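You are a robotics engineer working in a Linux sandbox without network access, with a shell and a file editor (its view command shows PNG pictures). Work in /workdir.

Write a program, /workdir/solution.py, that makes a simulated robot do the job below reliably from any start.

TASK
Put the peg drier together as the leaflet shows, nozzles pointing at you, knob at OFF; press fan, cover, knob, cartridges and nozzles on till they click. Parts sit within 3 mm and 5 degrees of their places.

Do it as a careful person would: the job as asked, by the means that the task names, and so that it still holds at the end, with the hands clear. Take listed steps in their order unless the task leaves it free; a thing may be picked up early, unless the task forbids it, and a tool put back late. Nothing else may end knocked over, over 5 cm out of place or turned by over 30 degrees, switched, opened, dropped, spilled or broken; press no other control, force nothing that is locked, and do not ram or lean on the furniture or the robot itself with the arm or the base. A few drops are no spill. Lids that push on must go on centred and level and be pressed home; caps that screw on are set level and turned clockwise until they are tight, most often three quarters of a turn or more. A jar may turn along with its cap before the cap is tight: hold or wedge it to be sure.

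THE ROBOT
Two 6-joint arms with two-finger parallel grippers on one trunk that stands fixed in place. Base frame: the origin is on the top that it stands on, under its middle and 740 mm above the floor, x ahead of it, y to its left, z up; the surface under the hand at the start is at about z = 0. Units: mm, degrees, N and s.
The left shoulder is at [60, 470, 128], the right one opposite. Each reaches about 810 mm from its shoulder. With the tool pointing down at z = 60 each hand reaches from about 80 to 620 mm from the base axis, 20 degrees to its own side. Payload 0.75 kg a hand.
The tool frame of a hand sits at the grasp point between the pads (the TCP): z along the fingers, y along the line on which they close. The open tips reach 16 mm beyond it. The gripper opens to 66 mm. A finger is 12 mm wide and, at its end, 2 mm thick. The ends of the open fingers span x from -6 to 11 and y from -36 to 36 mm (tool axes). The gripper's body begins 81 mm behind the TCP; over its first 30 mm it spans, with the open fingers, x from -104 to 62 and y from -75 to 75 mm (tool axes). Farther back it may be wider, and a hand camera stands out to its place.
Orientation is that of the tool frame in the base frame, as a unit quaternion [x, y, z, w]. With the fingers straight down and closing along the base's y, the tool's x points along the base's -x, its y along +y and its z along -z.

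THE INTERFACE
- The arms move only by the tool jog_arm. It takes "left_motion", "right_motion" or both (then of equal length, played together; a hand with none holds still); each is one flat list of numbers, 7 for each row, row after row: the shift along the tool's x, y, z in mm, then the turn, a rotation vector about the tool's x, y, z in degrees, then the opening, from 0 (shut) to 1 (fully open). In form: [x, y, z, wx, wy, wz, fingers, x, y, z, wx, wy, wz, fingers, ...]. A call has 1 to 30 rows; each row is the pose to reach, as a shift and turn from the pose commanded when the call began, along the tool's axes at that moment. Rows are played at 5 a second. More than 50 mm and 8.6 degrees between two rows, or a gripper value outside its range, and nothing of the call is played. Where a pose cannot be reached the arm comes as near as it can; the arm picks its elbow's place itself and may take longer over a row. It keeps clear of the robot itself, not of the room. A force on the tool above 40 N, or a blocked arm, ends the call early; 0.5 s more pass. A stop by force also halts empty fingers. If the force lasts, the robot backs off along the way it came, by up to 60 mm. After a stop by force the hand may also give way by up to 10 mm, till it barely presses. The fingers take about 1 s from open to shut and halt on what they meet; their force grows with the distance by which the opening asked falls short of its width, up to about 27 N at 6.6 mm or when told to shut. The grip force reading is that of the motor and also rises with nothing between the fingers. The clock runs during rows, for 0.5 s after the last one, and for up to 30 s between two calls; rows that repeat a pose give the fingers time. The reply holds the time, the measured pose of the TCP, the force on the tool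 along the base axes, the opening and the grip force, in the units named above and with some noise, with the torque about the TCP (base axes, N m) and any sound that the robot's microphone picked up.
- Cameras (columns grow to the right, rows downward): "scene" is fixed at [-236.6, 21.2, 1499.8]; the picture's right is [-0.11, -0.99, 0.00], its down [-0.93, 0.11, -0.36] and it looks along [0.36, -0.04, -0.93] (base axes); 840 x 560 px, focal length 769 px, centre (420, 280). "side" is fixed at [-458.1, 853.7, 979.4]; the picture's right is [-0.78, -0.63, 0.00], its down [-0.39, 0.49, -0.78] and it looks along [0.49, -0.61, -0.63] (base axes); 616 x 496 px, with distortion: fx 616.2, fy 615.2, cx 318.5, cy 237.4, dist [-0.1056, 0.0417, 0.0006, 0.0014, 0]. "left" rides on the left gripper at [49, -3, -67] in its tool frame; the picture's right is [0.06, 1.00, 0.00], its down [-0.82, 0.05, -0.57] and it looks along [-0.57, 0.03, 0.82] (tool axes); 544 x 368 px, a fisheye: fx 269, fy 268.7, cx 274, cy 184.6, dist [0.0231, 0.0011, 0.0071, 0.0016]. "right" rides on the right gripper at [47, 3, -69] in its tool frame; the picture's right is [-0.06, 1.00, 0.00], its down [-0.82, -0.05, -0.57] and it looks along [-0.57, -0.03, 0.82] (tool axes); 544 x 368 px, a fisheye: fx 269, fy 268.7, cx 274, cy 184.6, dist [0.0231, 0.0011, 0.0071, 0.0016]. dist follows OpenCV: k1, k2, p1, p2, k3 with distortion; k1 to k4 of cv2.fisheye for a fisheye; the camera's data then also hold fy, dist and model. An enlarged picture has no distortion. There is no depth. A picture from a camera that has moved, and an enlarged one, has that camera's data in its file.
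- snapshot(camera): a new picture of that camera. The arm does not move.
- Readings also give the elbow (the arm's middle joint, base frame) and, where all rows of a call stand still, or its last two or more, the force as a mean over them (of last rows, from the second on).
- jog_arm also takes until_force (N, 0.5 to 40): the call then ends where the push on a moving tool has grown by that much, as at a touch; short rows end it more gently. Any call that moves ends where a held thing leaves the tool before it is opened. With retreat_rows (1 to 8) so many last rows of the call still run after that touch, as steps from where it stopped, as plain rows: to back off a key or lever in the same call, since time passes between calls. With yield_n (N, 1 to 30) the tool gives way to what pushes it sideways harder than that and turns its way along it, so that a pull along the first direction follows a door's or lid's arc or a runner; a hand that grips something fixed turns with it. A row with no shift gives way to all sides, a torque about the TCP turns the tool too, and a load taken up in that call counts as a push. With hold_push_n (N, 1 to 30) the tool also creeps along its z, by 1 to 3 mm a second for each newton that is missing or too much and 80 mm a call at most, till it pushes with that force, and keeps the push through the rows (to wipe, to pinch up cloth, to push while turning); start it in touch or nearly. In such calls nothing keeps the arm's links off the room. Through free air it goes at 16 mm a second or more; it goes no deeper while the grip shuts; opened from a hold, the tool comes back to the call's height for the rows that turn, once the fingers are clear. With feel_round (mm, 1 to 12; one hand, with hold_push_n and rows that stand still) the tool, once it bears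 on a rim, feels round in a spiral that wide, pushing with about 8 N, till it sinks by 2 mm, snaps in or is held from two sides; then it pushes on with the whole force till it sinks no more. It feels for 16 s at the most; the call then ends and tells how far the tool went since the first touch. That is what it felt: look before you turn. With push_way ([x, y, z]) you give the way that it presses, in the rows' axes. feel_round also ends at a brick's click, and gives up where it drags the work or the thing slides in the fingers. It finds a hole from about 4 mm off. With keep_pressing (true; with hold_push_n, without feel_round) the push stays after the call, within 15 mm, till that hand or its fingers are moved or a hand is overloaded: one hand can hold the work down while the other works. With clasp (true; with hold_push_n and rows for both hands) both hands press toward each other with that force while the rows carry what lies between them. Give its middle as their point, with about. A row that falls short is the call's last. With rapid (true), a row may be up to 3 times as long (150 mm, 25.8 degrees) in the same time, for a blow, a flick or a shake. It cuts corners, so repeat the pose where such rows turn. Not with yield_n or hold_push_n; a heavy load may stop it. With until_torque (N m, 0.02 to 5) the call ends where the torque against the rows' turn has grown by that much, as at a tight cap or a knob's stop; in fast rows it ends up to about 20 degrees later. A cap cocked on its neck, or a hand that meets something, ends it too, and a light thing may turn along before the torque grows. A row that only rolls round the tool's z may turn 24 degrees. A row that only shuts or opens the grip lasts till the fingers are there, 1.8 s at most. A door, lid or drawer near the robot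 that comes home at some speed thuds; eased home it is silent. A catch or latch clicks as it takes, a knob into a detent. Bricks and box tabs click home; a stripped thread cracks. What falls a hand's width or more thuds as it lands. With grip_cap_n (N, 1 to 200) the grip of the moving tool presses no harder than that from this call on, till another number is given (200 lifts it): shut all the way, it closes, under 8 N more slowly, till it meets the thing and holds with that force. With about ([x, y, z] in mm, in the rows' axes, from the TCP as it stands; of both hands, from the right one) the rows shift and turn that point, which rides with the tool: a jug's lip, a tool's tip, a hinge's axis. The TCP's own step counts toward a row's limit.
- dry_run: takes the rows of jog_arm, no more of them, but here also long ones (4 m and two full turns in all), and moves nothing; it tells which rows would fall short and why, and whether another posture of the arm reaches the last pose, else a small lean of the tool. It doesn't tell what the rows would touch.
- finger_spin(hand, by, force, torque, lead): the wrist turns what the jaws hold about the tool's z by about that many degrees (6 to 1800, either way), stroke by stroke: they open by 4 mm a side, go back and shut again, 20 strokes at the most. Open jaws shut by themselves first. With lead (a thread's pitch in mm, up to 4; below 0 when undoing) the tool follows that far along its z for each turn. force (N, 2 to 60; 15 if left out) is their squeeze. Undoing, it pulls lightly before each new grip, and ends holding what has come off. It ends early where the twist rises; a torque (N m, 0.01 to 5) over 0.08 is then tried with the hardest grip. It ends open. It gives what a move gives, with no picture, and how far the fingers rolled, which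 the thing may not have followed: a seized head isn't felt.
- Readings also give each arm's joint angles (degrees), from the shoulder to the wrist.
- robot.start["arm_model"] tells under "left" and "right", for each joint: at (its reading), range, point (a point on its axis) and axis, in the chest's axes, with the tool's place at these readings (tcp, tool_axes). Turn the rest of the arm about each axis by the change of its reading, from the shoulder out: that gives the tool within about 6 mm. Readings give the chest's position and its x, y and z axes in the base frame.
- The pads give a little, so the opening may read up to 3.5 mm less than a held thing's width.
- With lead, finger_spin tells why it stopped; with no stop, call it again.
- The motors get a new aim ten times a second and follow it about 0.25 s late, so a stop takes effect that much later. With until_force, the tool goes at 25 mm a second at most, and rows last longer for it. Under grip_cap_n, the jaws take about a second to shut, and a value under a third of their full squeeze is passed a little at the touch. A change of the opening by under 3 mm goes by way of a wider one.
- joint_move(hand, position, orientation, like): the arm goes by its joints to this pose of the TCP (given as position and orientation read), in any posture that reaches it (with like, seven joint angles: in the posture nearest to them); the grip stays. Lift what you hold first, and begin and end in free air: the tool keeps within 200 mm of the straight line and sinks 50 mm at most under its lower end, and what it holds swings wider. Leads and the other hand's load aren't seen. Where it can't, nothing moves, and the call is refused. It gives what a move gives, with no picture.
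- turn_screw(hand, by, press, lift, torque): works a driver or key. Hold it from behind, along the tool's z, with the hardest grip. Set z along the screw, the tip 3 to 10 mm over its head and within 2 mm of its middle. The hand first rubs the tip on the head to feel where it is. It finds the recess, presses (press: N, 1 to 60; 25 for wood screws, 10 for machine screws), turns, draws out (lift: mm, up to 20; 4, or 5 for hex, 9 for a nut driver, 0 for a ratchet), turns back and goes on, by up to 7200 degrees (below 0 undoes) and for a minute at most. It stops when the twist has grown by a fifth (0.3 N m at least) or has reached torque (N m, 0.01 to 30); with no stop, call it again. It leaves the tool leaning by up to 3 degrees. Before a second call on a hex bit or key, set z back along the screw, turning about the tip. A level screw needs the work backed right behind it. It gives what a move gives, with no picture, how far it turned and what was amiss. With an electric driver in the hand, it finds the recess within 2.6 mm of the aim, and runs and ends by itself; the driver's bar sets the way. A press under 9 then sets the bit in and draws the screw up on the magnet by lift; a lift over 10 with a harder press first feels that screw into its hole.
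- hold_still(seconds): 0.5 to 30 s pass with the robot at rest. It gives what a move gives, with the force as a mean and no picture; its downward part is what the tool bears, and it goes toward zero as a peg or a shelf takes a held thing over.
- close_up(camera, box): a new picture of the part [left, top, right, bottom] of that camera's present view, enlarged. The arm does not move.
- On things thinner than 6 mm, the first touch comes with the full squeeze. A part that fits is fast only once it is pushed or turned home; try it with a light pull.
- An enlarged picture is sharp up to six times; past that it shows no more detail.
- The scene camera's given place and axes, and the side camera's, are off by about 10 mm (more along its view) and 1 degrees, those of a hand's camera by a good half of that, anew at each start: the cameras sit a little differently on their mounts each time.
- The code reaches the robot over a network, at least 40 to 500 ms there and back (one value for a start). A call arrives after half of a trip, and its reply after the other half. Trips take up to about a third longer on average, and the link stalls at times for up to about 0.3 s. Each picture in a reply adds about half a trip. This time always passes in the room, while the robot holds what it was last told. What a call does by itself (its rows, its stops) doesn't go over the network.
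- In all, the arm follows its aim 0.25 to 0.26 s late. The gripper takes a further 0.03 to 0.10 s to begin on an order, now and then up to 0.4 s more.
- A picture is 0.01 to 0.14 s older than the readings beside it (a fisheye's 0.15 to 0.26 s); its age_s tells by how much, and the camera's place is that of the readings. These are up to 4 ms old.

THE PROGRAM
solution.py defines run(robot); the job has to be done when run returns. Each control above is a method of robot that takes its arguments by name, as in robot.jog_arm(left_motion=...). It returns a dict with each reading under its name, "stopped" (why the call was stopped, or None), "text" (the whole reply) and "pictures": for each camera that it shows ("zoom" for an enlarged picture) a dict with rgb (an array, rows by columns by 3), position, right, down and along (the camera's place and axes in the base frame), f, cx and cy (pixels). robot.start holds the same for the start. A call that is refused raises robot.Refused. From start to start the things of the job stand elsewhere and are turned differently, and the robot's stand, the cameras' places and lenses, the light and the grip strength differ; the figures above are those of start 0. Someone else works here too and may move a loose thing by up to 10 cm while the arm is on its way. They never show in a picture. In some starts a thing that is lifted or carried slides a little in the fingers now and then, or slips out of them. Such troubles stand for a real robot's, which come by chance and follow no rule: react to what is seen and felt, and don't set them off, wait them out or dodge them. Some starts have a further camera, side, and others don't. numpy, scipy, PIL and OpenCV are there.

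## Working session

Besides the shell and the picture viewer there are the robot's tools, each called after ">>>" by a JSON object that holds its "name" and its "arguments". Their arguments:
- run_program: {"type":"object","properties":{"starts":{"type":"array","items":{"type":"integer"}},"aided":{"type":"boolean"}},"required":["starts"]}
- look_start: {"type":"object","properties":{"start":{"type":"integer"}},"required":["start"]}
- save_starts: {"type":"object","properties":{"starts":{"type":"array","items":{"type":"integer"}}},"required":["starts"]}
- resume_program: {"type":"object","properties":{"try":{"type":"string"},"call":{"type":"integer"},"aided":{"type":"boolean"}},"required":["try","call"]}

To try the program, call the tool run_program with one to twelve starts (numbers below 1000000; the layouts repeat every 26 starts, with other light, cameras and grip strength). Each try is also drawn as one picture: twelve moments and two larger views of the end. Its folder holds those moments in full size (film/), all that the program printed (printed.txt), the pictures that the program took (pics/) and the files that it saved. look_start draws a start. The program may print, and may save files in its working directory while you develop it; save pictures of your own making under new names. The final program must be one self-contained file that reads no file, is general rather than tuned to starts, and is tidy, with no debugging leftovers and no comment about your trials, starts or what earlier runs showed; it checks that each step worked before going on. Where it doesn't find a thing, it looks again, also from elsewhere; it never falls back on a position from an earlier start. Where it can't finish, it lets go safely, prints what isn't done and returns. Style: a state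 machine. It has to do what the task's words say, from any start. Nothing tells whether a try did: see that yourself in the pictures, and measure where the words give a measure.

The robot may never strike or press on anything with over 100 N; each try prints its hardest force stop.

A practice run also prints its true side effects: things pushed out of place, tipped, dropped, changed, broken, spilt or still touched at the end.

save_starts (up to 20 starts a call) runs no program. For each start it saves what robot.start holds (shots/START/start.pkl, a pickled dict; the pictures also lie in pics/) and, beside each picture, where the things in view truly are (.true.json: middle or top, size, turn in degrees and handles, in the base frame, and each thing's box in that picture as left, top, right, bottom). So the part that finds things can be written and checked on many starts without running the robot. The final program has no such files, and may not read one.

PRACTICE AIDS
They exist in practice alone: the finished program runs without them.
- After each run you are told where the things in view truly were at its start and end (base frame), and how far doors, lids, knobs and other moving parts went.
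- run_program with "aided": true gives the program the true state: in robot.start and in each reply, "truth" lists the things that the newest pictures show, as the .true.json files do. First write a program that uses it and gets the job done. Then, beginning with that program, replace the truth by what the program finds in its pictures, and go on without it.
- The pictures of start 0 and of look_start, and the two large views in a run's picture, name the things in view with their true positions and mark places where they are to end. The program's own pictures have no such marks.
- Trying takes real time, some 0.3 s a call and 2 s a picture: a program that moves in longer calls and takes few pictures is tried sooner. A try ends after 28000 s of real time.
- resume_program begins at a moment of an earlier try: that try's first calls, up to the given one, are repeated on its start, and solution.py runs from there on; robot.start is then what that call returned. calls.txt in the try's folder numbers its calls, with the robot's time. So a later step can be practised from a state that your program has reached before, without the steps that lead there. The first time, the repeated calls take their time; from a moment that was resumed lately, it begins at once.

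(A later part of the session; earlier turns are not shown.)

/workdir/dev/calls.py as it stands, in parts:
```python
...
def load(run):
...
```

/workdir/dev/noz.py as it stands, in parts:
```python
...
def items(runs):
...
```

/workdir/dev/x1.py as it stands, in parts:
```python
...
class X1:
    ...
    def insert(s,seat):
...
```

View /workdir/v/a.png

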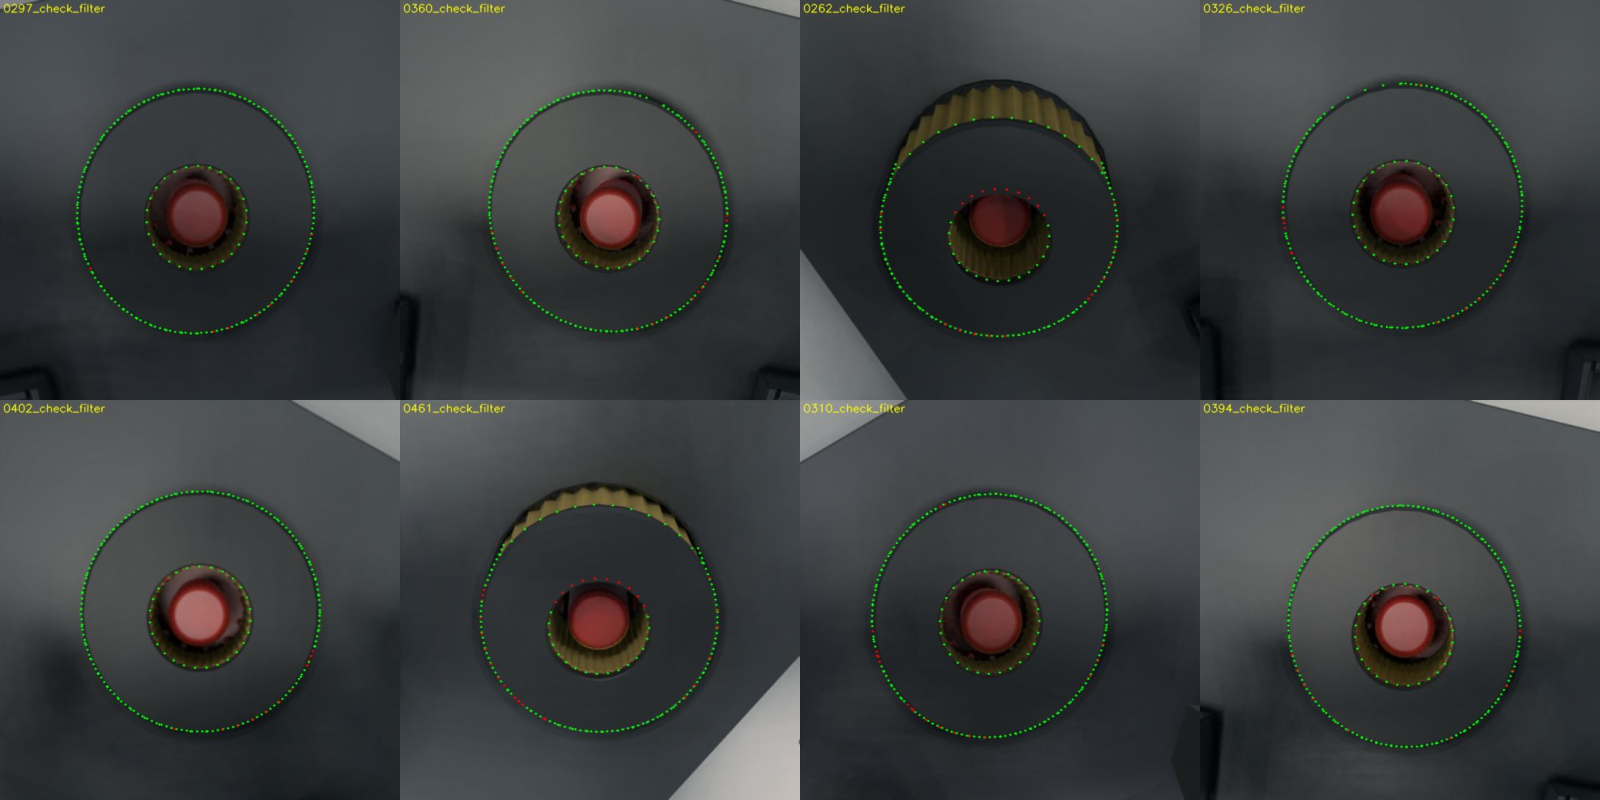

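```bash
cd /workdir && cat dev/laterr.py; python dev/laterr.py all 022_start{4,9,10,17,18,20,24,23,7} 2>&1 | cut -c1-150 | awk 'NR<=400' > /tmp/lat.txt; wc -l /tmp/lat.txt; grep -i "tube\|tray" /tmp/lat.txt | head -90
```

```text
"""true offset of the held part from its true seat minus the believed one, per ENTER, in level tool axes (x toward camera, y closing)"""
import sys; sys.path.insert(0,'/workdir/dev')
from calls import *
from itertools import groupby
np.set_printoptions(precision=1)
N={'filter':'air filter','tray':'drip tray','tube':'riser tube','fan':'fan wheel','cover':'filter cover','knob':'timer knob','cartridge':'scent cartridge','nozzle':'air nozzle'}; M={m.name:m for m in HOLDS}
def near(r,name,p):
    ts=[t for t in r['reply'].get('truth',[]) if t['name']==N[name]]
    t=min(ts,key=lambda t:norm(np.array(t['centre'])-p),default=None)
    return t if t and norm(np.array(t['centre'])-p)<30 else None
def table(run):
    rows=load(run); end=[r for r in rows if r['reply'].get('truth')]; out=[]
    for st,g in groupby(rows,key=lambda r:r['state']):
        g=list(g)
        if st!='enter': continue
        s,a=[(s,a) for s,a in g[0]['arms'].items() if a['held']][0]; m=M[a['held']]; G=g[0]['goal']; home=carry(G,[m.middle])[0]
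        fin=next((t for t in (near(r,m.name,home) for r in end[::-1][:60]) if t),None)
        if not fin: continue
        E=[]; A=[]; L=[]
        for r in g:
            x=r['arms'][s]; P=x['tool']@x['grasp']; c=carry(P,[m.middle])[0]; t=near(r,m.name,c)
            if t and r['name']=='jog_arm' and P[2,3]-G[2,3]>{'tube':27,'nozzle':18,'cover':19,'fan':12.5,'filter':6,'tray':7,'knob':10,'cartridge':14}[m.name]+1.5:
                E.append(np.array(t['centre'])-fin['centre']-(c-home)); A.append(t['tilt']); L.append(wrap(t['yaw']-fin['yaw']-yaw_of(P)+yaw_of(G),180))
        if not E: continue
        T=x['tool']; y=unit(T[:3,1]*[1,1,0]); xx=np.cross(y,[0,0,-1.]); e=np.mean(E,0); rad=unit((place_of(T)-SHOULDERS[s])*[1,1,0])
        out.append(dict(n=g[0]['n'],s=s,m=m.name,e=e,t=np.array([e@xx,e@y,e[2]]),r=np.array([e@rad,e@np.cross([0,0,1],rad)]),tilt=np.mean(A),yaw=np.mean(L),lean=np.degrees(np.arcsin(T[:3,2]@xx)),q=x['q'],next=rows[g[-1]["n"]]['state'] if g[-1] is not rows[-1] else '',gy=x['grasp']))
    return out
if __name__=='__main__':
    for run in sys.argv[2:]:
        print('#',run); last=None
        for o in table(run):
            if o['m'][:3] not in sys.argv[1] and sys.argv[1]!='all': continue
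            key=(o['s'],o['m'],round(o['lean']/5))
            if key==last and o['m'] not in('tube','nozzle'): continue
            last=key
            print(o['n'],o['s'][0],o['m'][:4],f"L{o['lean']:.0f}",'tool',o['t'],'rad',o['r'],f"tilt {o['tilt']:.1f}",f"yaw {o['yaw']:.1f}" if M[o['m']].period else '',f"q3 {o['q'][2]:.0f}",o['next'][0])
155 /tmp/lat.txt
542 l tray L24 tool [-3.9 -1.2 -0.7] rad [-2.5 -3.2] tilt 0.3 yaw -2.0 q3 38 l
762 l tray L35 tool [-2.4 -0.9 -0.1] rad [-1.8 -1.8] tilt 0.4 yaw -2.0 q3 43 l
1062 r tray L12 tool [ 0.7 -0.2  0.1] rad [ 0.5 -0.5] tilt 0.5 yaw -0.3 q3 99 p
1099 l tray L12 tool [ 0.2 -0.4 -0. ] rad [-0.2  0.4] tilt 0.0 yaw 0.5 q3 112 p
1136 r tube L-13 tool [-0.5 -0.1 -1.3] rad [ 0.5 -0. ] tilt 0.0  q3 82 p
1188 r tube L-47 tool [ 1.2 -1.7 -1.3] rad [-1.  -1.9] tilt 0.2  q3 54 p
1239 r tube L-13 tool [ 0.2  0.1 -1.4] rad [-0.2  0. ] tilt 0.0  q3 95 p
1278 r tube L-36 tool [-0.3 -0.3 -1.7] rad [ 0.3 -0.4] tilt 0.9  q3 52 l
1330 r tube L-37 tool [ 0.1 -0.5 -1.7] rad [-0.1 -0.5] tilt 0.9  q3 58 p
575 l tray L12 tool [-0.4 -0.   0.1] rad [-0.2 -0.4] tilt 0.7 yaw 0.3 q3 101 p
641 r tray L12 tool [-0.6  1.1  0. ] rad [-1.3 -0.1] tilt 0.1 yaw 0.1 q3 107 p
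677 r tube L-35 tool [-0.7  0.2 -0.6] rad [0.8 0.2] tilt 0.4  q3 56 p
717 r tube L-11 tool [ 0.5  0.8 -1.2] rad [-0.4  0.8] tilt 0.1  q3 85 p
776 r tube L-37 tool [-0.8 -0.3 -3.5] rad [ 0.9 -0.3] tilt 0.8  q3 67 p
852 r tube L-12 tool [ 0.1 -0.4 -1.2] rad [-0.1 -0.4] tilt 0.0  q3 101 p
635 r tray L12 tool [1.4 0.7 0.3] rad [ 0.1 -1.5] tilt 0.6 yaw 0.1 q3 100 p
683 l tray L12 tool [-1.   1.2  0.1] rad [ 0.5 -1.5] tilt 1.0 yaw 0.0 q3 107 p
733 r tube L-13 tool [-0.6 -0.1 -1.2] rad [ 0.6 -0.2] tilt 0.0  q3 82 p
773 r tube L-47 tool [-0.9 -1.2 -1.3] rad [ 0.8 -1.3] tilt 0.1  q3 56 p
820 r tube L-12 tool [-0.5 -1.1 -0.9] rad [ 0.5 -1.1] tilt 0.2  q3 95 p
858 r tube L-35 tool [-1.3 -0.8 -2.1] rad [ 1.3 -0.7] tilt 0.6  q3 56 p
710 r tray L12 tool [ 0.1 -0.5 -0.1] rad [-0.5 -0.2] tilt 0.8 yaw -0.6 q3 77 p
747 l tray L12 tool [-0.3  0.3  0.1] rad [ 0.1 -0.4] tilt 0.0 yaw 0.8 q3 110 p
785 r tube L-13 tool [-0.5  0.  -1.6] rad [0.5 0.1] tilt 0.2  q3 80 p
832 l tube L-24 tool [ 1.9 -0.1 -1. ] rad [-1.8 -0.6] tilt 1.0  q3 99 p
874 r tube L-13 tool [-0.6 -0.5 -1.8] rad [ 0.6 -0.5] tilt 0.0  q3 94 p
915 r tube L-36 tool [-0.3 -1.1 -1.4] rad [ 0.4 -1.1] tilt 1.0  q3 52 l
968 r tube L-36 tool [-0.9 -1.2 -1.5] rad [ 0.9 -1.1] tilt 1.0  q3 57 p
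606 l tray L25 tool [0.4 1.1 0.3] rad [ 1.2 -0.1] tilt 0.6 yaw -0.2 q3 41 l
687 l tray L12 tool [-0.3  0.4 -0.1] rad [ 0.1 -0.5] tilt 0.3 yaw 0.1 q3 108 p
723 r tube L-13 tool [-0.1 -0.3 -0.7] rad [ 0.1 -0.3] tilt 0.0  q3 81 p
762 r tube L-48 tool [ 0.7 -0.1 -0.5] rad [-0.7 -0.2] tilt 0.1  q3 52 p
827 r tube L-12 tool [-0.6  0.4 -0.7] rad [0.6 0.5] tilt 0.8  q3 90 p
867 r tube L-36 tool [-0.9 -1.5 -0.8] rad [ 0.8 -1.5] tilt 0.3  q3 40 l
925 r tube L-36 tool [-0.5 -1.3 -0.6] rad [ 0.5 -1.3] tilt 0.3  q3 49 p
734 r tray L12 tool [2.5 0.4 0.2] rad [ 1.4 -2.1] tilt 0.3 yaw -0.1 q3 98 l
834 l tray L12 tool [0.  0.1 0.1] rad [ 0.1 -0. ] tilt 0.2 yaw 0.8 q3 95 p
872 r tube L-35 tool [ 0.9 -0.4  0.1] rad [-0.9 -0.5] tilt 0.2  q3 45 p
910 r tube L-12 tool [-0.2  0.1 -1.2] rad [0.2 0.1] tilt 0.4  q3 78 p
951 r tube L-36 tool [-0.7 -0.1 -1.6] rad [ 0.7 -0.2] tilt 0.7  q3 63 p
1016 r tube L-13 tool [-0.   0.5 -1.2] rad [0.1 0.5] tilt 0.0  q3 96 p
448 l tray L25 tool [-1.1  0.8  0.5] rad [ 0.3 -1.4] tilt 0.7 yaw 0.5 q3 52 l
592 l tray L-1 tool [-0.2 -0.1  0.2] rad [0.2 0.1] tilt 0.3 yaw 0.3 q3 111 p
651 r tube L-26 tool [-0.7 -0.7 -1.2] rad [ 0.8 -0.6] tilt 0.1  q3 79 p
712 r tube L-12 tool [-1.3  0.7 -0.8] rad [1.3 0.6] tilt 0.7  q3 78 p
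778 l tube L-12 tool [-1.1  0.8 -0.9] rad [1.2 0.8] tilt 0.8  q3 95 p
848 l tube L-11 tool [-0.7  1.  -0.6] rad [0.7 0.9] tilt 0.6  q3 108 p
361 l tray L0 tool [0.7 1.  0.4] rad [ 1.2 -0.1] tilt 0.6 yaw -0.1 q3 68 l
512 r tray L12 tool [0.  0.4 0.4] rad [-0.3 -0.3] tilt 0.5 yaw -0.0 q3 106 p
563 r tube L-35 tool [ 0.3 -1.  -0.4] rad [-0.3 -1. ] tilt 0.8  q3 55 p
617 r tube L-26 tool [ 1.1 -0.8 -0.9] rad [-1.2 -0.7] tilt 0.6  q3 55 p
673 r tube L-25 tool [-0.4 -1.  -1.6] rad [ 0.7 -0.8] tilt 0.2  q3 95 p
776 r tube L-48 tool [-1.5 -1.  -1.4] rad [1.7 0.7] tilt 0.4  q3 117 p
556 r tray L11 tool [ 0.3  0.2 -0. ] rad [-0.  -0.4] tilt 0.2 yaw -0.2 q3 101 p
595 l tray L25 tool [ 1.  -0.4  0.1] rad [0.2 1. ] tilt 0.8 yaw -0.1 q3 110 p
658 r tube L-12 tool [-0.9  0.4 -1.2] rad [0.9 0.3] tilt 0.0  q3 83 p
699 r tube L-36 tool [-1.  -0.8 -0.7] rad [ 1.  -0.8] tilt 0.8  q3 36 l
760 r tube L-36 tool [-0.7 -0.6 -0.8] rad [ 0.6 -0.6] tilt 0.9  q3 37 l
822 r tube L-36 tool [-1.3 -0.4 -0.7] rad [ 1.2 -0.5] tilt 0.6  q3 48 p
899 l tube L-25 tool [-1.  -0.5 -1.9] rad [ 1.1 -0.2] tilt 0.0  q3 94 p
939 r tube L25 tool [-1.2  0.8 -1.6] rad [-0.3 -1.4] tilt 0.0  q3 102 p
```

```bash
cd /workdir && awk '/^ENTER #1277/,/^CHECK/' runs/022_start4/log.txt | grep -v "ease" | cut -c1-190; echo; awk '/^ENTER #698/,/^RECOVER/' runs/022_start7/log.txt | grep -v "ease" | cut -c1-190;  echo; awk '/^ENTER #914/,/^CHECK/' runs/022_start17/log.txt | grep -v "ease" | cut -c1-190
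```

```text
ENTER #1277 t=1880
      touch(27) #1282-1285 [29.8 28.7 28.7 29. ] off [ 0.2  -0.17] [ 0.5  -0.34] F [ 6. 17.  1.]
    fit 1288_fit_held_tube a=0.98 [-0.18  0.01 -0.16 -0.09  0.41  0.24]
      touch(27) #1293-1295 [26.54 26.44 26.35] off [-0.05 -1.36] [-0.08 -0.36] F [1. 6. 7.]
    fit 1298_fit_held_tube a=0.96 [ 0.1   0.    0.07 -0.05  0.31  0.14]
      touch(27) #1303-1310 [30.86 30.76 31.48 29.68 28.78 28.89 29.1  29.1 ] off [-0.01  0.33] [0.89 3.81] F [2. 3. 8.]
    fit 1313_fit_held_tube a=0.97 [ 0.08 -0.    0.1  -0.05 -0.01  0.13]
      touch(27) #1317-1321 [29.85 28.66 27.96 27.87 27.88] off [-0.27  1.01] [0.03 1.65] F [ 5. 17.  5.]
LINE_UP #1322 t=1930
    fit 1326_fit_held_tube a=0.94 [-0.01 -0.06  0.14  0.04  0.06  0.06]
    fit 1328_measure_seat_collar a=0.74 [ 1.13 -0.26  0.14  0.    0.01  0.  ]
ENTER #1329 t=1941
    fit 1332_fit_held_tube a=0.96 [-0.02  0.07 -0.18 -0.04  0.27  0.18]
      touch(27) #1337-1339 [27.34 27.23 26.82] off [-3.17 -1.29] [-1.92 -1.83] F [ 6. 23.  2.]
    fit 1342_fit_held_tube a=0.96 [-0.01 -0.02 -0.12 -0.01 -0.01  0.04]
      touch(27) #1345-1352 [32.36 32.15 30.76 28.15 26.64 26.46 22.65 21.45] off [-1.23  0.29] [-0.55  0.13] F [0. 5. 4.]
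PRESS #1352 t=1966
      press(0,) #1353 miss [0.25 0.07 1.3 ] rot [-0.01  0.12  0.08] h 19.3 off [-0.3   0.19] F [ 3. 10.  1.]
      press(0,) #1354 miss [0.03 0.07 2.5 ] rot [-0.04 -0.03  0.09] h 18.3 off [-0.27  0.26] F [ 4. 12.  2.]
      press(5,) #1355 miss [-1.2  -3.86 -4.23] rot [-0.04  0.81  0.22] h 10.5 off [-1.47 -3.6 ] F [-2. -8.  0.]
      press(5,) #1356 miss [-0.3  -0.72 -5.2 ] rot [0.02 0.72 0.19] h 1.8 off [-1.77 -4.32] F [ 6. 20.  6.]
      press(5,) #1357 miss [0.4  0.98 3.41] rot [ 0.03 -0.05  0.3 ] h 1.7 off [-1.37 -3.35] F [ 4. 17. 10.]
CHECK #1357 t=1974

ENTER #698 t=946
      touch(27) #704-709 [28.97 28.17 28.07 26.07 26.1  26.  ] off [-1.07  0.9 ] [-1.39  0.9 ] F [12. 24.  4.]
    fit 0712_fit_held_tube a=0.96 [-0.15  0.06  0.5  -0.01  0.38  0.07]
      touch(27) #717-723 [29.99 29.11 27.31 26.61 25.51 25.43 25.34] off [-1.04  0.25] [-0.77  0.35] F [11. 23.  6.]
    fit 0726_fit_held_tube a=0.96 [ 0.41 -0.12 -0.59 -0.07 -0.43  0.18]
      touch(27) #731-736 [29.97 29.49 27.99 26.29 26.29 26.21] off [ 0.27 -0.79] [-0.03 -0.35] F [13. 24.  6.]
    fit 0739_fit_held_tube a=0.95 [-0.24  0.04  0.1   0.    0.25  0.07]
      touch(27) #744-752 [30.05 29.44 29.24 28.04 27.15 26.87 25.77 25.78 25.4 ] off [ 2.04 -0.62] [-0.68 -0.32] F [10. 23.  7.]
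LINE_UP #753 t=993
    fit 0756_fit_held_tube a=0.97 [-0.28 -0.03 -0.52 -0.03  0.14  0.08]
    fit 0758_measure_seat_collar a=0.71 [-0.36  1.15  0.05 -0.01  0.01  0.  ]
ENTER #759 t=1000
    fit 0762_fit_held_tube a=0.97 [ 0.28 -0.    0.51  0.02 -0.1   0.06]
      touch(27) #767-770 [29.17 28.18 28.22 28.12] off [2.35 0.24] [2.54 0.72] F [14. 24.  6.]
    fit 0773_fit_held_tube a=0.97 [ 0.02 -0.    0.03  0.    0.01  0.09]
      touch(27) #778-780 [28.11 28.03 28.04] off [2.19 2.42] [2.23 2.67] F [13. 26.  3.]
    fit 0783_fit_held_tube a=0.96 [ 0.03  0.01  0.11  0.01 -0.04  0.08]
      touch(27) #788-791 [29.91 30.31 30.62 30.95] off [ 0.38 -0.73] [0.7  0.56] F [10. 18.  2.]
    fit 0794_fit_held_tube a=0.96 [ 0.39 -0.08 -0.23 -0.05 -0.38  0.09]
      touch(27) #799-802 [29.8 28.7 28.4 28.2] off [ 0.66 -1.98] [ 0.55 -2.38] F [12. 25.  4.]
    fit 0805_fit_held_tube a=0.97 [-0.38  0.07  0.2   0.05  0.39  0.02]
      touch(27) #810-814 [29.22 29.33 26.64 26.56 26.56] off [ 1.15 -2.1 ] [ 1.05 -0.05] F [2. 6. 6.]
LINE_UP #815 t=1048
    fit 0818_fit_held_tube a=0.97 [-0.23 -0.01 -0.34 -0.02  0.07  0.05]
    fit 0820_measure_seat_collar a=0.68 [-0.93  1.1   0.13  0.    0.01 -0.  ]
ENTER #821 t=1055
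    fit 0824_fit_held_tube a=0.97 [ 0.62 -0.09  0.05 -0.03 -0.41  0.1 ]
      touch(27) #829-832 [28.92 27.93 28.17 28.07] off [0.41 1.86] [0.33 2.73] F [14. 26.  5.]
    fit 0835_fit_held_tube a=0.97 [-0.44  0.08  0.18  0.06  0.41 -0.01]
      touch(27) #840-847 [26.61 25.71 25.13 23.83 22.93 22.43 22.27 18.93] off [-0.12 -2.21] [-1.38 -1.17] F [10. 19.  2.]
PRESS #847 t=1077
      press(0,) #848 miss [-0.27 -0.18  6.71] rot [ 0.05 -0.38  0.3 ] h 22.1 off [-1.64 -1.35] F [ -8. -17.  -7.]
      press(5,) #849 miss [-0.74 -1.39 -0.57] rot [0.08 0.23 0.14] h 18.1 off [-2.38 -2.74] F [-1. -1.  2.]
      press(5,) #850 miss [-1.08 -1.88 -4.96] rot [0.03 0.77 0.09] h 9.6 off [-3.47 -4.63] F [ 8. 14.  5.]
      press(5,) #851 miss [0.07 0.17 3.21] rot [-0.04 -0.21 -0.09] h 9.3 off [-3.39 -4.45] F [ 9. 17. 11.]
      press(10,) #852 miss [-0.19 -0.39  3.4 ] rot [ 0.02 -0.14 -0.21] h 9.2 off [-3.59 -4.85] F [5. 7. 8.]
LINE_UP #853 t=1085
  SETBACK the tube does not go home #853
RECOVER #853 t=1085

ENTER #914 t=1378
      touch(27) #920-922 [27.77 27.68 27.4 ] off [-2.23 -2.34] [-1.93 -2.8 ] F [ 7. 22.  3.]
    fit 0925_fit_held_tube a=0.99 [-0.05  0.04 -0.04 -0.1   0.22  0.23]
      touch(27) #930-934 [29.92 28.2  27.59 27.31 27.34] off [-0.62  1.13] [-0.33  0.73] F [ 6. 20.  4.]
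    fit 0937_fit_held_tube a=1.00 [-0.07  0.   -0.11  0.01  0.12  0.01]
      touch(27) #942-946 [28.24 26.94 26.35 26.25 26.21] off [-0.09  0.33] [-0.96  0.24] F [ 6. 17.  5.]
    fit 0949_fit_held_tube a=0.99 [ 0.05 -0.02  0.06  0.03  0.21 -0.01]
      touch(27) #953-959 [30.64 30.16 29.75 28.97 27.37 27.11 27.21] off [ 0.16 -0.62] [0.12 0.12] F [ 5. 14.  2.]
LINE_UP #960 t=1424
    fit 0964_fit_held_tube a=1.00 [-0.02 -0.04  0.2   0.07 -0.15 -0.08]
    fit 0966_measure_seat_collar a=0.71 [-1.94  1.92  0.13  0.    0.    0.  ]
ENTER #967 t=1433
    fit 0970_fit_held_tube a=1.00 [ 0.03  0.05 -0.23 -0.04  0.13  0.08]
      touch(27) #975-977 [28.47 28.68 28.58] off [-1.85 -3.04] [-1.75 -2.69] F [ 6. 19.  2.]
    fit 0980_fit_held_tube a=0.99 [-0.06 -0.02 -0.    0.02  0.06  0.02]
      touch(27) #985-988 [31.04 29.29 28.81 28.76] off [1.56 0.71] [2.5  1.54] F [-1. -4.  6.]
    fit 0991_fit_held_tube a=1.00 [ 0.01  0.03 -0.05  0.02  0.01 -0.  ]
      touch(27) #996-1003 [30.06 29.93 30.58 28.38 28.17 26.58 26.51 26.52] off [ 0.7  -1.37] [-1.2 -0.2] F [ 5. 16.  5.]
    fit 1006_fit_held_tube a=0.98 [ 0.03 -0.02 -0.02  0.02  0.14  0.  ]
      touch(27) #1010-1014 [30.49 29.1  25.8  24.3  21.16] off [ 0.52 -0.89] [-1.51 -1.71] F [3. 9. 3.]
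PRESS #1014 t=1479
      press(0,) #1015 miss [ 0.08  0.2  -1.95] rot [ 0.01  0.26 -0.04] h 15.7 off [-1.43 -1.51] F [ 6. 17.  2.]
      press(0,) #1016 miss [-0.23 -0.24 -0.1 ] rot [-0.03  0.23 -0.13] h 12.1 off [-1.66 -1.75] F [ 6. 17.  2.]
      press(0,) #1017 miss [-0.02  0.17 -0.47] rot [ 0.06  0.14 -0.02] h 8.1 off [-1.68 -1.58] F [ 5. 16.  3.]
      press(0,) #1018 miss [ 0.   -0.03  2.89] rot [-0.05  0.06 -0.07] h 7.5 off [-1.68 -1.62] F [ 3. 11.  3.]
      press(5,) #1019 miss [-0.35 -1.89 -2.53] rot [-0.01  0.39 -0.04] h 1.5 off [-2.03 -3.5 ] F [ 4. 13.  9.]
      press(5,) #1020 miss [0.11 0.41 3.46] rot [-0.   -0.05 -0.05] h 1.5 off [-1.92 -3.09] F [ 3. 10.  9.]
CHECK #1020 t=1487
```

```bash
cd /workdir && cat > dev/pecks.py <<'EOF'
"""pecks per seat move against elbow angle"""
import sys,re; sys.path.insert(0,'/workdir/dev')
from calls import *
import collections
T=collections.defaultdict(list)
for run in sys.argv[1:]:
    rows={r['n']:r for r in load(run)}; cur=None; out=[]
    for l in open(f'/workdir/runs/{run}/log.txt'):
        w=l.split()
        if not w: continue
        if w[0]=='==': cur=dict(s=w[1],m=w[2],n=0,q=None); out.append(cur)
        if w[0].startswith('touch') and cur and 'touch(0)' not in l:
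            cur['n']+=1
            if cur['q'] is None: cur['q']=rows[int(w[1][1:].split('-')[0])]['arms'][cur['s']]['q'][2]
    for c in out:
        if c['q'] is not None: T[c['m']].append((round(c['q']),c['n']))
for m,v in T.items(): print(m,' '.join(f'{q}:{n}' for q,n in sorted(v)))
EOF
python dev/pecks.py $(cd runs; ls -d 022_*)
```

```text
fan 51:1 57:1 58:1 61:1 62:1 65:1 69:1 69:4 71:4 75:2
filter 50:2 54:2 57:1 60:3 61:1 61:1 61:3 62:1 62:3 64:2 64:6 65:1 70:2 70:3 71:1 71:1 71:2
cover 52:1 58:1 59:1 60:1 62:1 62:2 63:1 68:1 70:1 78:1
cartridge 49:1 50:2 54:2 55:2 61:1 64:4 64:8 65:1 67:1 71:1 71:1 71:1 76:3 78:1 80:1 81:1 81:1 86:1 92:1 97:2
knob 57:2 60:2 61:4 64:4 67:2 68:1 71:1 73:1 89:1
tray 42:15 46:5 47:15 54:6 71:8 76:1 94:1 98:1 99:2 100:1 100:1 100:6 106:1 106:2 106:2 108:1 109:1 109:1 110:3 111:1
tube 43:1 43:11 47:5 49:3 52:2 53:2 53:2 54:1 54:2 55:6 56:8 57:2 60:3 64:4 76:1 76:1 77:3 78:1 79:1 80:1 80:2 81:1 84:2 88:1 92:1 93:1 93:1 93:1 93:1 94:1 94:1 97:1 99:1 100:1 107:1 117:1
nozzle 62:1 62:1 62:1 62:1 64:1 64:1 67:1 68:1 69:1 69:1 69:1 72:1 72:1 72:1 73:1 73:1 75:1 75:1 76:1 79:1 80:1 80:2 82:1 82:1 83:1 83:1 83:1 83:1 86:1 87:1 89:1 98:1
```

```bash
cd /workdir && cat dev/tb.py; for s in 9 18 10 20; do echo "# $s"; awk '/^TURN_BASE/,/^SEARCH/' runs/022_start$s/log.txt | grep -v "ease\|SEARCH\|RECOVER" | cut -c1-150; done
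```

```text
import sys; sys.path.insert(0,'/workdir/dev')
from calls import *
np.set_printoptions(precision=0)
rows=load(sys.argv[1]); a,b=int(sys.argv[2]),int(sys.argv[3])
for r in rows:
    if a<=r['n']<=b and r['name']!='close_up':
        t=[t for t in r['reply'].get('truth',[]) if 'base' in t['name']]
        s=f"{r['n']} {r['state'][:4]} {r['name'][:5]} "+(f"{t[0]['centre'][:2]} {t[0]['yaw']}" if t else '')
        for k,x in r['arms'].items():
            if x['rows'] is not None or r['name']=='joint_move':
                T=links(x['cal'][2],x['c']+x['cal'][0])[2]
                s+=f" | {k[0]} {place_of(x['tool'])} lead{place_of(T)-place_of(x['tool'])} F{x['F']}"+(f" dq{x['c']-x['q']}" if len(sys.argv)>4 else '')
        print(s,(r['reply']['stopped'] or '')[:30])
# 9
TURN_BASE #123 t=212
    fit 0126_measure_base_base a=0.87 [-0.44  0.07 -0.03 -0.08  0.03 -0.08]
    fit 0135_measure_base_base a=0.95 [ 0.2   0.6   0.04  0.02 -0.03 -0.02]
  SETBACK the fingers are not on the collars #155
SURVEY #161 t=264
    missing [] base [304.75 -14.28  62.  ] -118.5
    truth-goal [ 2.25 -0.72  0.  ] yaw 0.5 tilt 0
TURN_BASE #173 t=278
    fit 0177_measure_base_base a=0.91 [-0.51  0.01 -0.31 -0.1   0.01  0.24]
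    fit 0187_measure_base_base a=0.95 [-0.19  0.07  0.17  0.05  0.04  0.04]
SURVEY #212 t=343
    missing [] base [303.55 -12.64  62.  ] -89.7
    truth-goal [ 2.45 -0.36  0.  ] yaw -0.3 tilt 0
# 18
TURN_BASE #133 t=242
    fit 0140_measure_base_base a=0.93 [-0.12  0.14 -0.51 -0.01 -0.21  0.11]
    fit 0149_measure_base_base a=0.98 [-0.4  -0.24 -0.1   0.07  0.05 -0.09]
  SETBACK the fingers are not on the collars #165
SURVEY #171 t=300
    missing [] base [332.96  21.14  62.  ] 151.9
    truth-goal [-6.96  0.86  0.  ] yaw 1.1 tilt 0
TURN_BASE #185 t=316
    fit 0188_measure_base_base a=0.97 [-0.45 -0.58 -0.48 -0.   -0.08  0.29]
    fit 0199_measure_base_base a=0.94 [-0.27  0.4  -0.15 -0.02 -0.07  0.21]
SURVEY #225 t=386
    missing [] base [315.  30.  62.] -147.5
    truth-goal [-8.  0.  0.] yaw -0.5 tilt 0
TURN_BASE #237 t=400
    fit 0241_measure_base_base a=0.97 [ 0.84 -1.5  -0.66  0.13 -0.16 -0.79]
    fit 0251_measure_base_base a=0.91 [-2.17  0.25  0.09  0.09  0.05 -0.89]
  SETBACK the fingers are not on the collars #272
SURVEY #278 t=471
    missing [] base [312.53  29.8   62.  ] -96.7
    truth-goal [-7.53  0.2   0.  ] yaw 0.7 tilt 0
# 10
TURN_BASE #122 t=240
    fit 0125_measure_base_base a=0.87 [-0.25 -0.11  0.17 -0.07  0.02 -0.13]
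    fit 0136_measure_base_base a=0.87 [-0.06  0.27 -0.07  0.06 -0.12  0.07]
   ! stopped in row 2 (left hand): the held thing left the tool; the commanded pose is now the measured one
  SETBACK stopped in row 2 (left hand): the held thing left the tool; the commanded pose is now the measured one #163
SURVEY #169 t=314
    missing [] base [305.05  16.66  62.  ] -90.1
    truth-goal [1.95 3.34 0.  ] yaw 0.1 tilt 0
# 20
TURN_BASE #106 t=175
    fit 0109_measure_base_base a=0.88 [-0.28  0.27  0.06 -0.06 -0.12 -0.07]
    fit 0118_measure_base_base a=0.81 [ 0.12  0.47 -0.06  0.03  0.06  0.  ]
   ! stopped in row 3 (left hand): the held thing left the tool; the commanded pose is now the measured one
  SETBACK stopped in row 3 (left hand): the held thing left the tool; the commanded pose is now the measured one #139
SURVEY #145 t=227
    missing [] base [350.53 -13.31  62.  ] -109.7
    truth-goal [-0.53 -0.69  0.  ] yaw -0.3 tilt 0
TURN_BASE #160 t=241
    fit 0164_measure_base_base a=0.93 [ 0.44  0.12 -0.32 -0.09 -0.06  0.13]
    fit 0174_measure_base_base a=0.95 [-0.4   0.28  0.12  0.04  0.16 -0.1 ]
SURVEY #198 t=304
    missing [] base [345. -15.  62.] -87.0
    truth-goal [-1. -1.  0.] yaw -1.0 tilt 0
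```

```bash
cd /workdir && python - <<'EOF'
import json,glob
for n in range(26):
    fs=glob.glob(f'/workdir/shots/{n}/pics/*scene*.true.json')+glob.glob(f'/workdir/shots/{n}/*scene*.true.json')
    if not fs: print(n,'none'); continue
    d=json.load(open(fs[0])); ts=d if isinstance(d,list) else d.get('things',d)
    b=[t for t in ts if 'base' in t['name']][0]
    print(n,b['centre'][:2],b['yaw'],end=' | ')
print(); print(b)
EOF
ls start0/pics; ls | head -30
```

```text
0 [405.0, -47.0] -96.0 | 1 [407.0, -17.0] 83.0 | 2 [402.0, -58.0] -97.0 | 3 [407.0, -32.0] -93.0 | 4 [241.0, 7.0] -6.0 | 5 [268.0, -17.0] -91.0 | 6 [354.0, 24.0] -86.0 | 7 [312.0, 4.0] -92.0 | 8 [361.0, 0.0] -88.0 | 9 [296.0, -106.0] -174.0 | 10 [272.0, -45.0] 179.0 | 11 [423.0, -64.0] -90.0 | 12 [391.0, -33.0] -92.0 | 13 [345.0, 34.0] -88.0 | 14 [196.0, -26.0] -99.0 | 15 [401.0, -48.0] -85.0 | 16 [395.0, -8.0] -88.0 | 17 [329.0, -16.0] 4.0 | 18 [390.0, 31.0] 103.0 | 19 [344.0, 8.0] -93.0 | 20 [328.0, -65.0] -178.0 | 21 [223.0, -6.0] -91.0 | 22 [284.0, -40.0] -90.0 | 23 [359.0, -48.0] -90.0 | 24 [325.0, 79.0] -1.0 | 25 [419.0, -42.0] -91.0 | 
{'name': 'peg drier base', 'centre': [419.0, -42.0, 38.0], 'size': [320.0, 190.0, 76.0], 'yaw': -91.0, 'tilt': 0, 'foot_top_z': [0.0, 76.0], 'box': [356, 156, 510, 279]}
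000_left.json
000_left.png
000_right.json
000_right.png
000_scene.json
000_scene.png
000_side.json
000_side.png
build.py
dev
pics
runs
shots
solution.py
src
start0
top.py
v
```

```bash
cd /workdir && python dev/pecks.py 021_start{2,11,14,22,25,17}; cat dev/dbg.py | head -40; ls dev
```

```text
fan 49:18 51:18 54:8 55:10 55:11 58:2 64:18 65:1 71:3 82:18
filter 44:18 49:4 53:8 54:6 55:1 58:1 62:2 62:3 78:18
cover 53:3 54:1 54:4 55:1 63:1 72:2
cartridge 46:1 47:1 56:18 58:3 59:15 60:2 63:1 64:2 64:2 72:1 76:1 94:4 104:1
knob 59:1 63:4 64:2 69:1 82:1 83:1
tray 54:2 57:1 68:18 73:18 76:1 77:5 87:4 94:2 95:2 102:8 104:8 105:10 109:1 113:1
tube 45:3 48:1 52:1 54:1 55:1 59:2 60:3 61:1 66:1 78:1 78:1 81:1 83:2 84:1 84:2 86:1 88:1 90:1 92:1 94:1 95:1 105:1 106:1 109:1 115:2
nozzle 40:1 49:1 57:1 58:1 60:1 61:1 69:1 70:1 71:1 72:1 73:1 74:1 74:1 75:1 75:1 76:1 78:1 78:1 81:1 86:1 90:1 96:1 96:1 98:1
from lib import *
import pickle
np.set_printoptions(linewidth=200,suppress=True,precision=2)
def draw(view,items,k=1,crop=False,text=''):
    im=(view.rgb*150).clip(0,255).astype('u1')[...,::-1].copy(); allp=[]
    if k!=1: im=cv2.resize(im,None,fx=k,fy=k,interpolation=cv2.INTER_CUBIC)
    for model,pose in items:
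        m=match_edges(view,model,pose,1.0)
        for r in m:
            p=(view.pixels(r[:3])+.5)*k-.5; good=abs(r[6])<np.hypot(.5,r[8]) and r[7]>.3; allp.append(p)
            cv2.circle(im,(int(p[0]*16),int(p[1]*16)),16,(0,255,0) if good else (0,0,255),-1,cv2.LINE_AA,4)
    if crop and allp:
        a=np.array(allp); c=(a.min(0)+a.max(0))/2; h=(a.max(0)-a.min(0)).max()*.6+5
        im=cv2.warpAffine(im,np.array([[1,0,h-c[0]],[0,1,h-c[1]]])*crop/(2*h),(crop,crop),flags=cv2.INTER_LINEAR)
    if text: cv2.putText(im,text,(4,16),0,.5,(0,255,255),1,cv2.LINE_AA)
    return im
def sheet(ims,cols,name='/workdir/v/a.png'):
    h=max(i.shape[0] for i in ims); w=max(i.shape[1] for i in ims)
    ims=[np.pad(i,((0,h-i.shape[0]),(0,w-i.shape[1]),(0,0))) for i in ims]; ims+=[ims[0]*0]*(-len(ims)%cols)
    cv2.imwrite(name,np.vstack([np.hstack(ims[j:j+cols]) for j in range(0,len(ims),cols)]))

def unpack(f):
    d=pickle.load(open(f,'rb')) if isinstance(f,str) else f; rgb=d['rgb'].astype('f4')/100 if 'rgb' in d else (lambda a:(a/np.float32(140)+np.float32(1e-3))*(a.max(2,keepdims=True)>2))(cv2.imdecode(d['jpg'],1))
    v=View(rgb,d['f'],d['centre'],d['pose'],[Solid(c,p.astype(float)) for c,p in d['screens']]); v.items=d.get('items'); return v
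def image(v): return (v.rgb*150).clip(0,255).astype('u1')[...,::-1].copy()
def runfile(n,name):
    import glob; return sorted(glob.glob(f'/workdir/runs/*_start{n}/fits/*_{name}.pkl'))
__pycache__
brief.py
cal.pkl
calls.py
camdiff.py
dbg.py
ed.py
fake.py
filt.py
fitstat.py
harness.py
id1.py
id2.py
id3.py
id4.py
id5.py
id6.py
id7.py
id8.py
id9.py
k0.py
laterr.py
laterr2.py
lib.py
m1.py
m2.py
m3.py
m4.py
m5.py
m6.py
m7.py
m8.py
m9.py
noz.py
noz2.py
nozba.py
nozp.npy
ov.py
p1.py
p2.py
p3.py
p4.py
pecks.py
plan_test.py
resid.py
sh.py
src_ctx6
src_ctx7
t1.pkl
t1.py
t10.py
t11.py
t12.py
t13.py
t2.py
t3.py
t4.py
t5.py
t6.py
t7.py
t8.py
t9.py
tb.py
v0.py
worlds
x1.py
x2.py
x3.py
x4.py
x5.py
```

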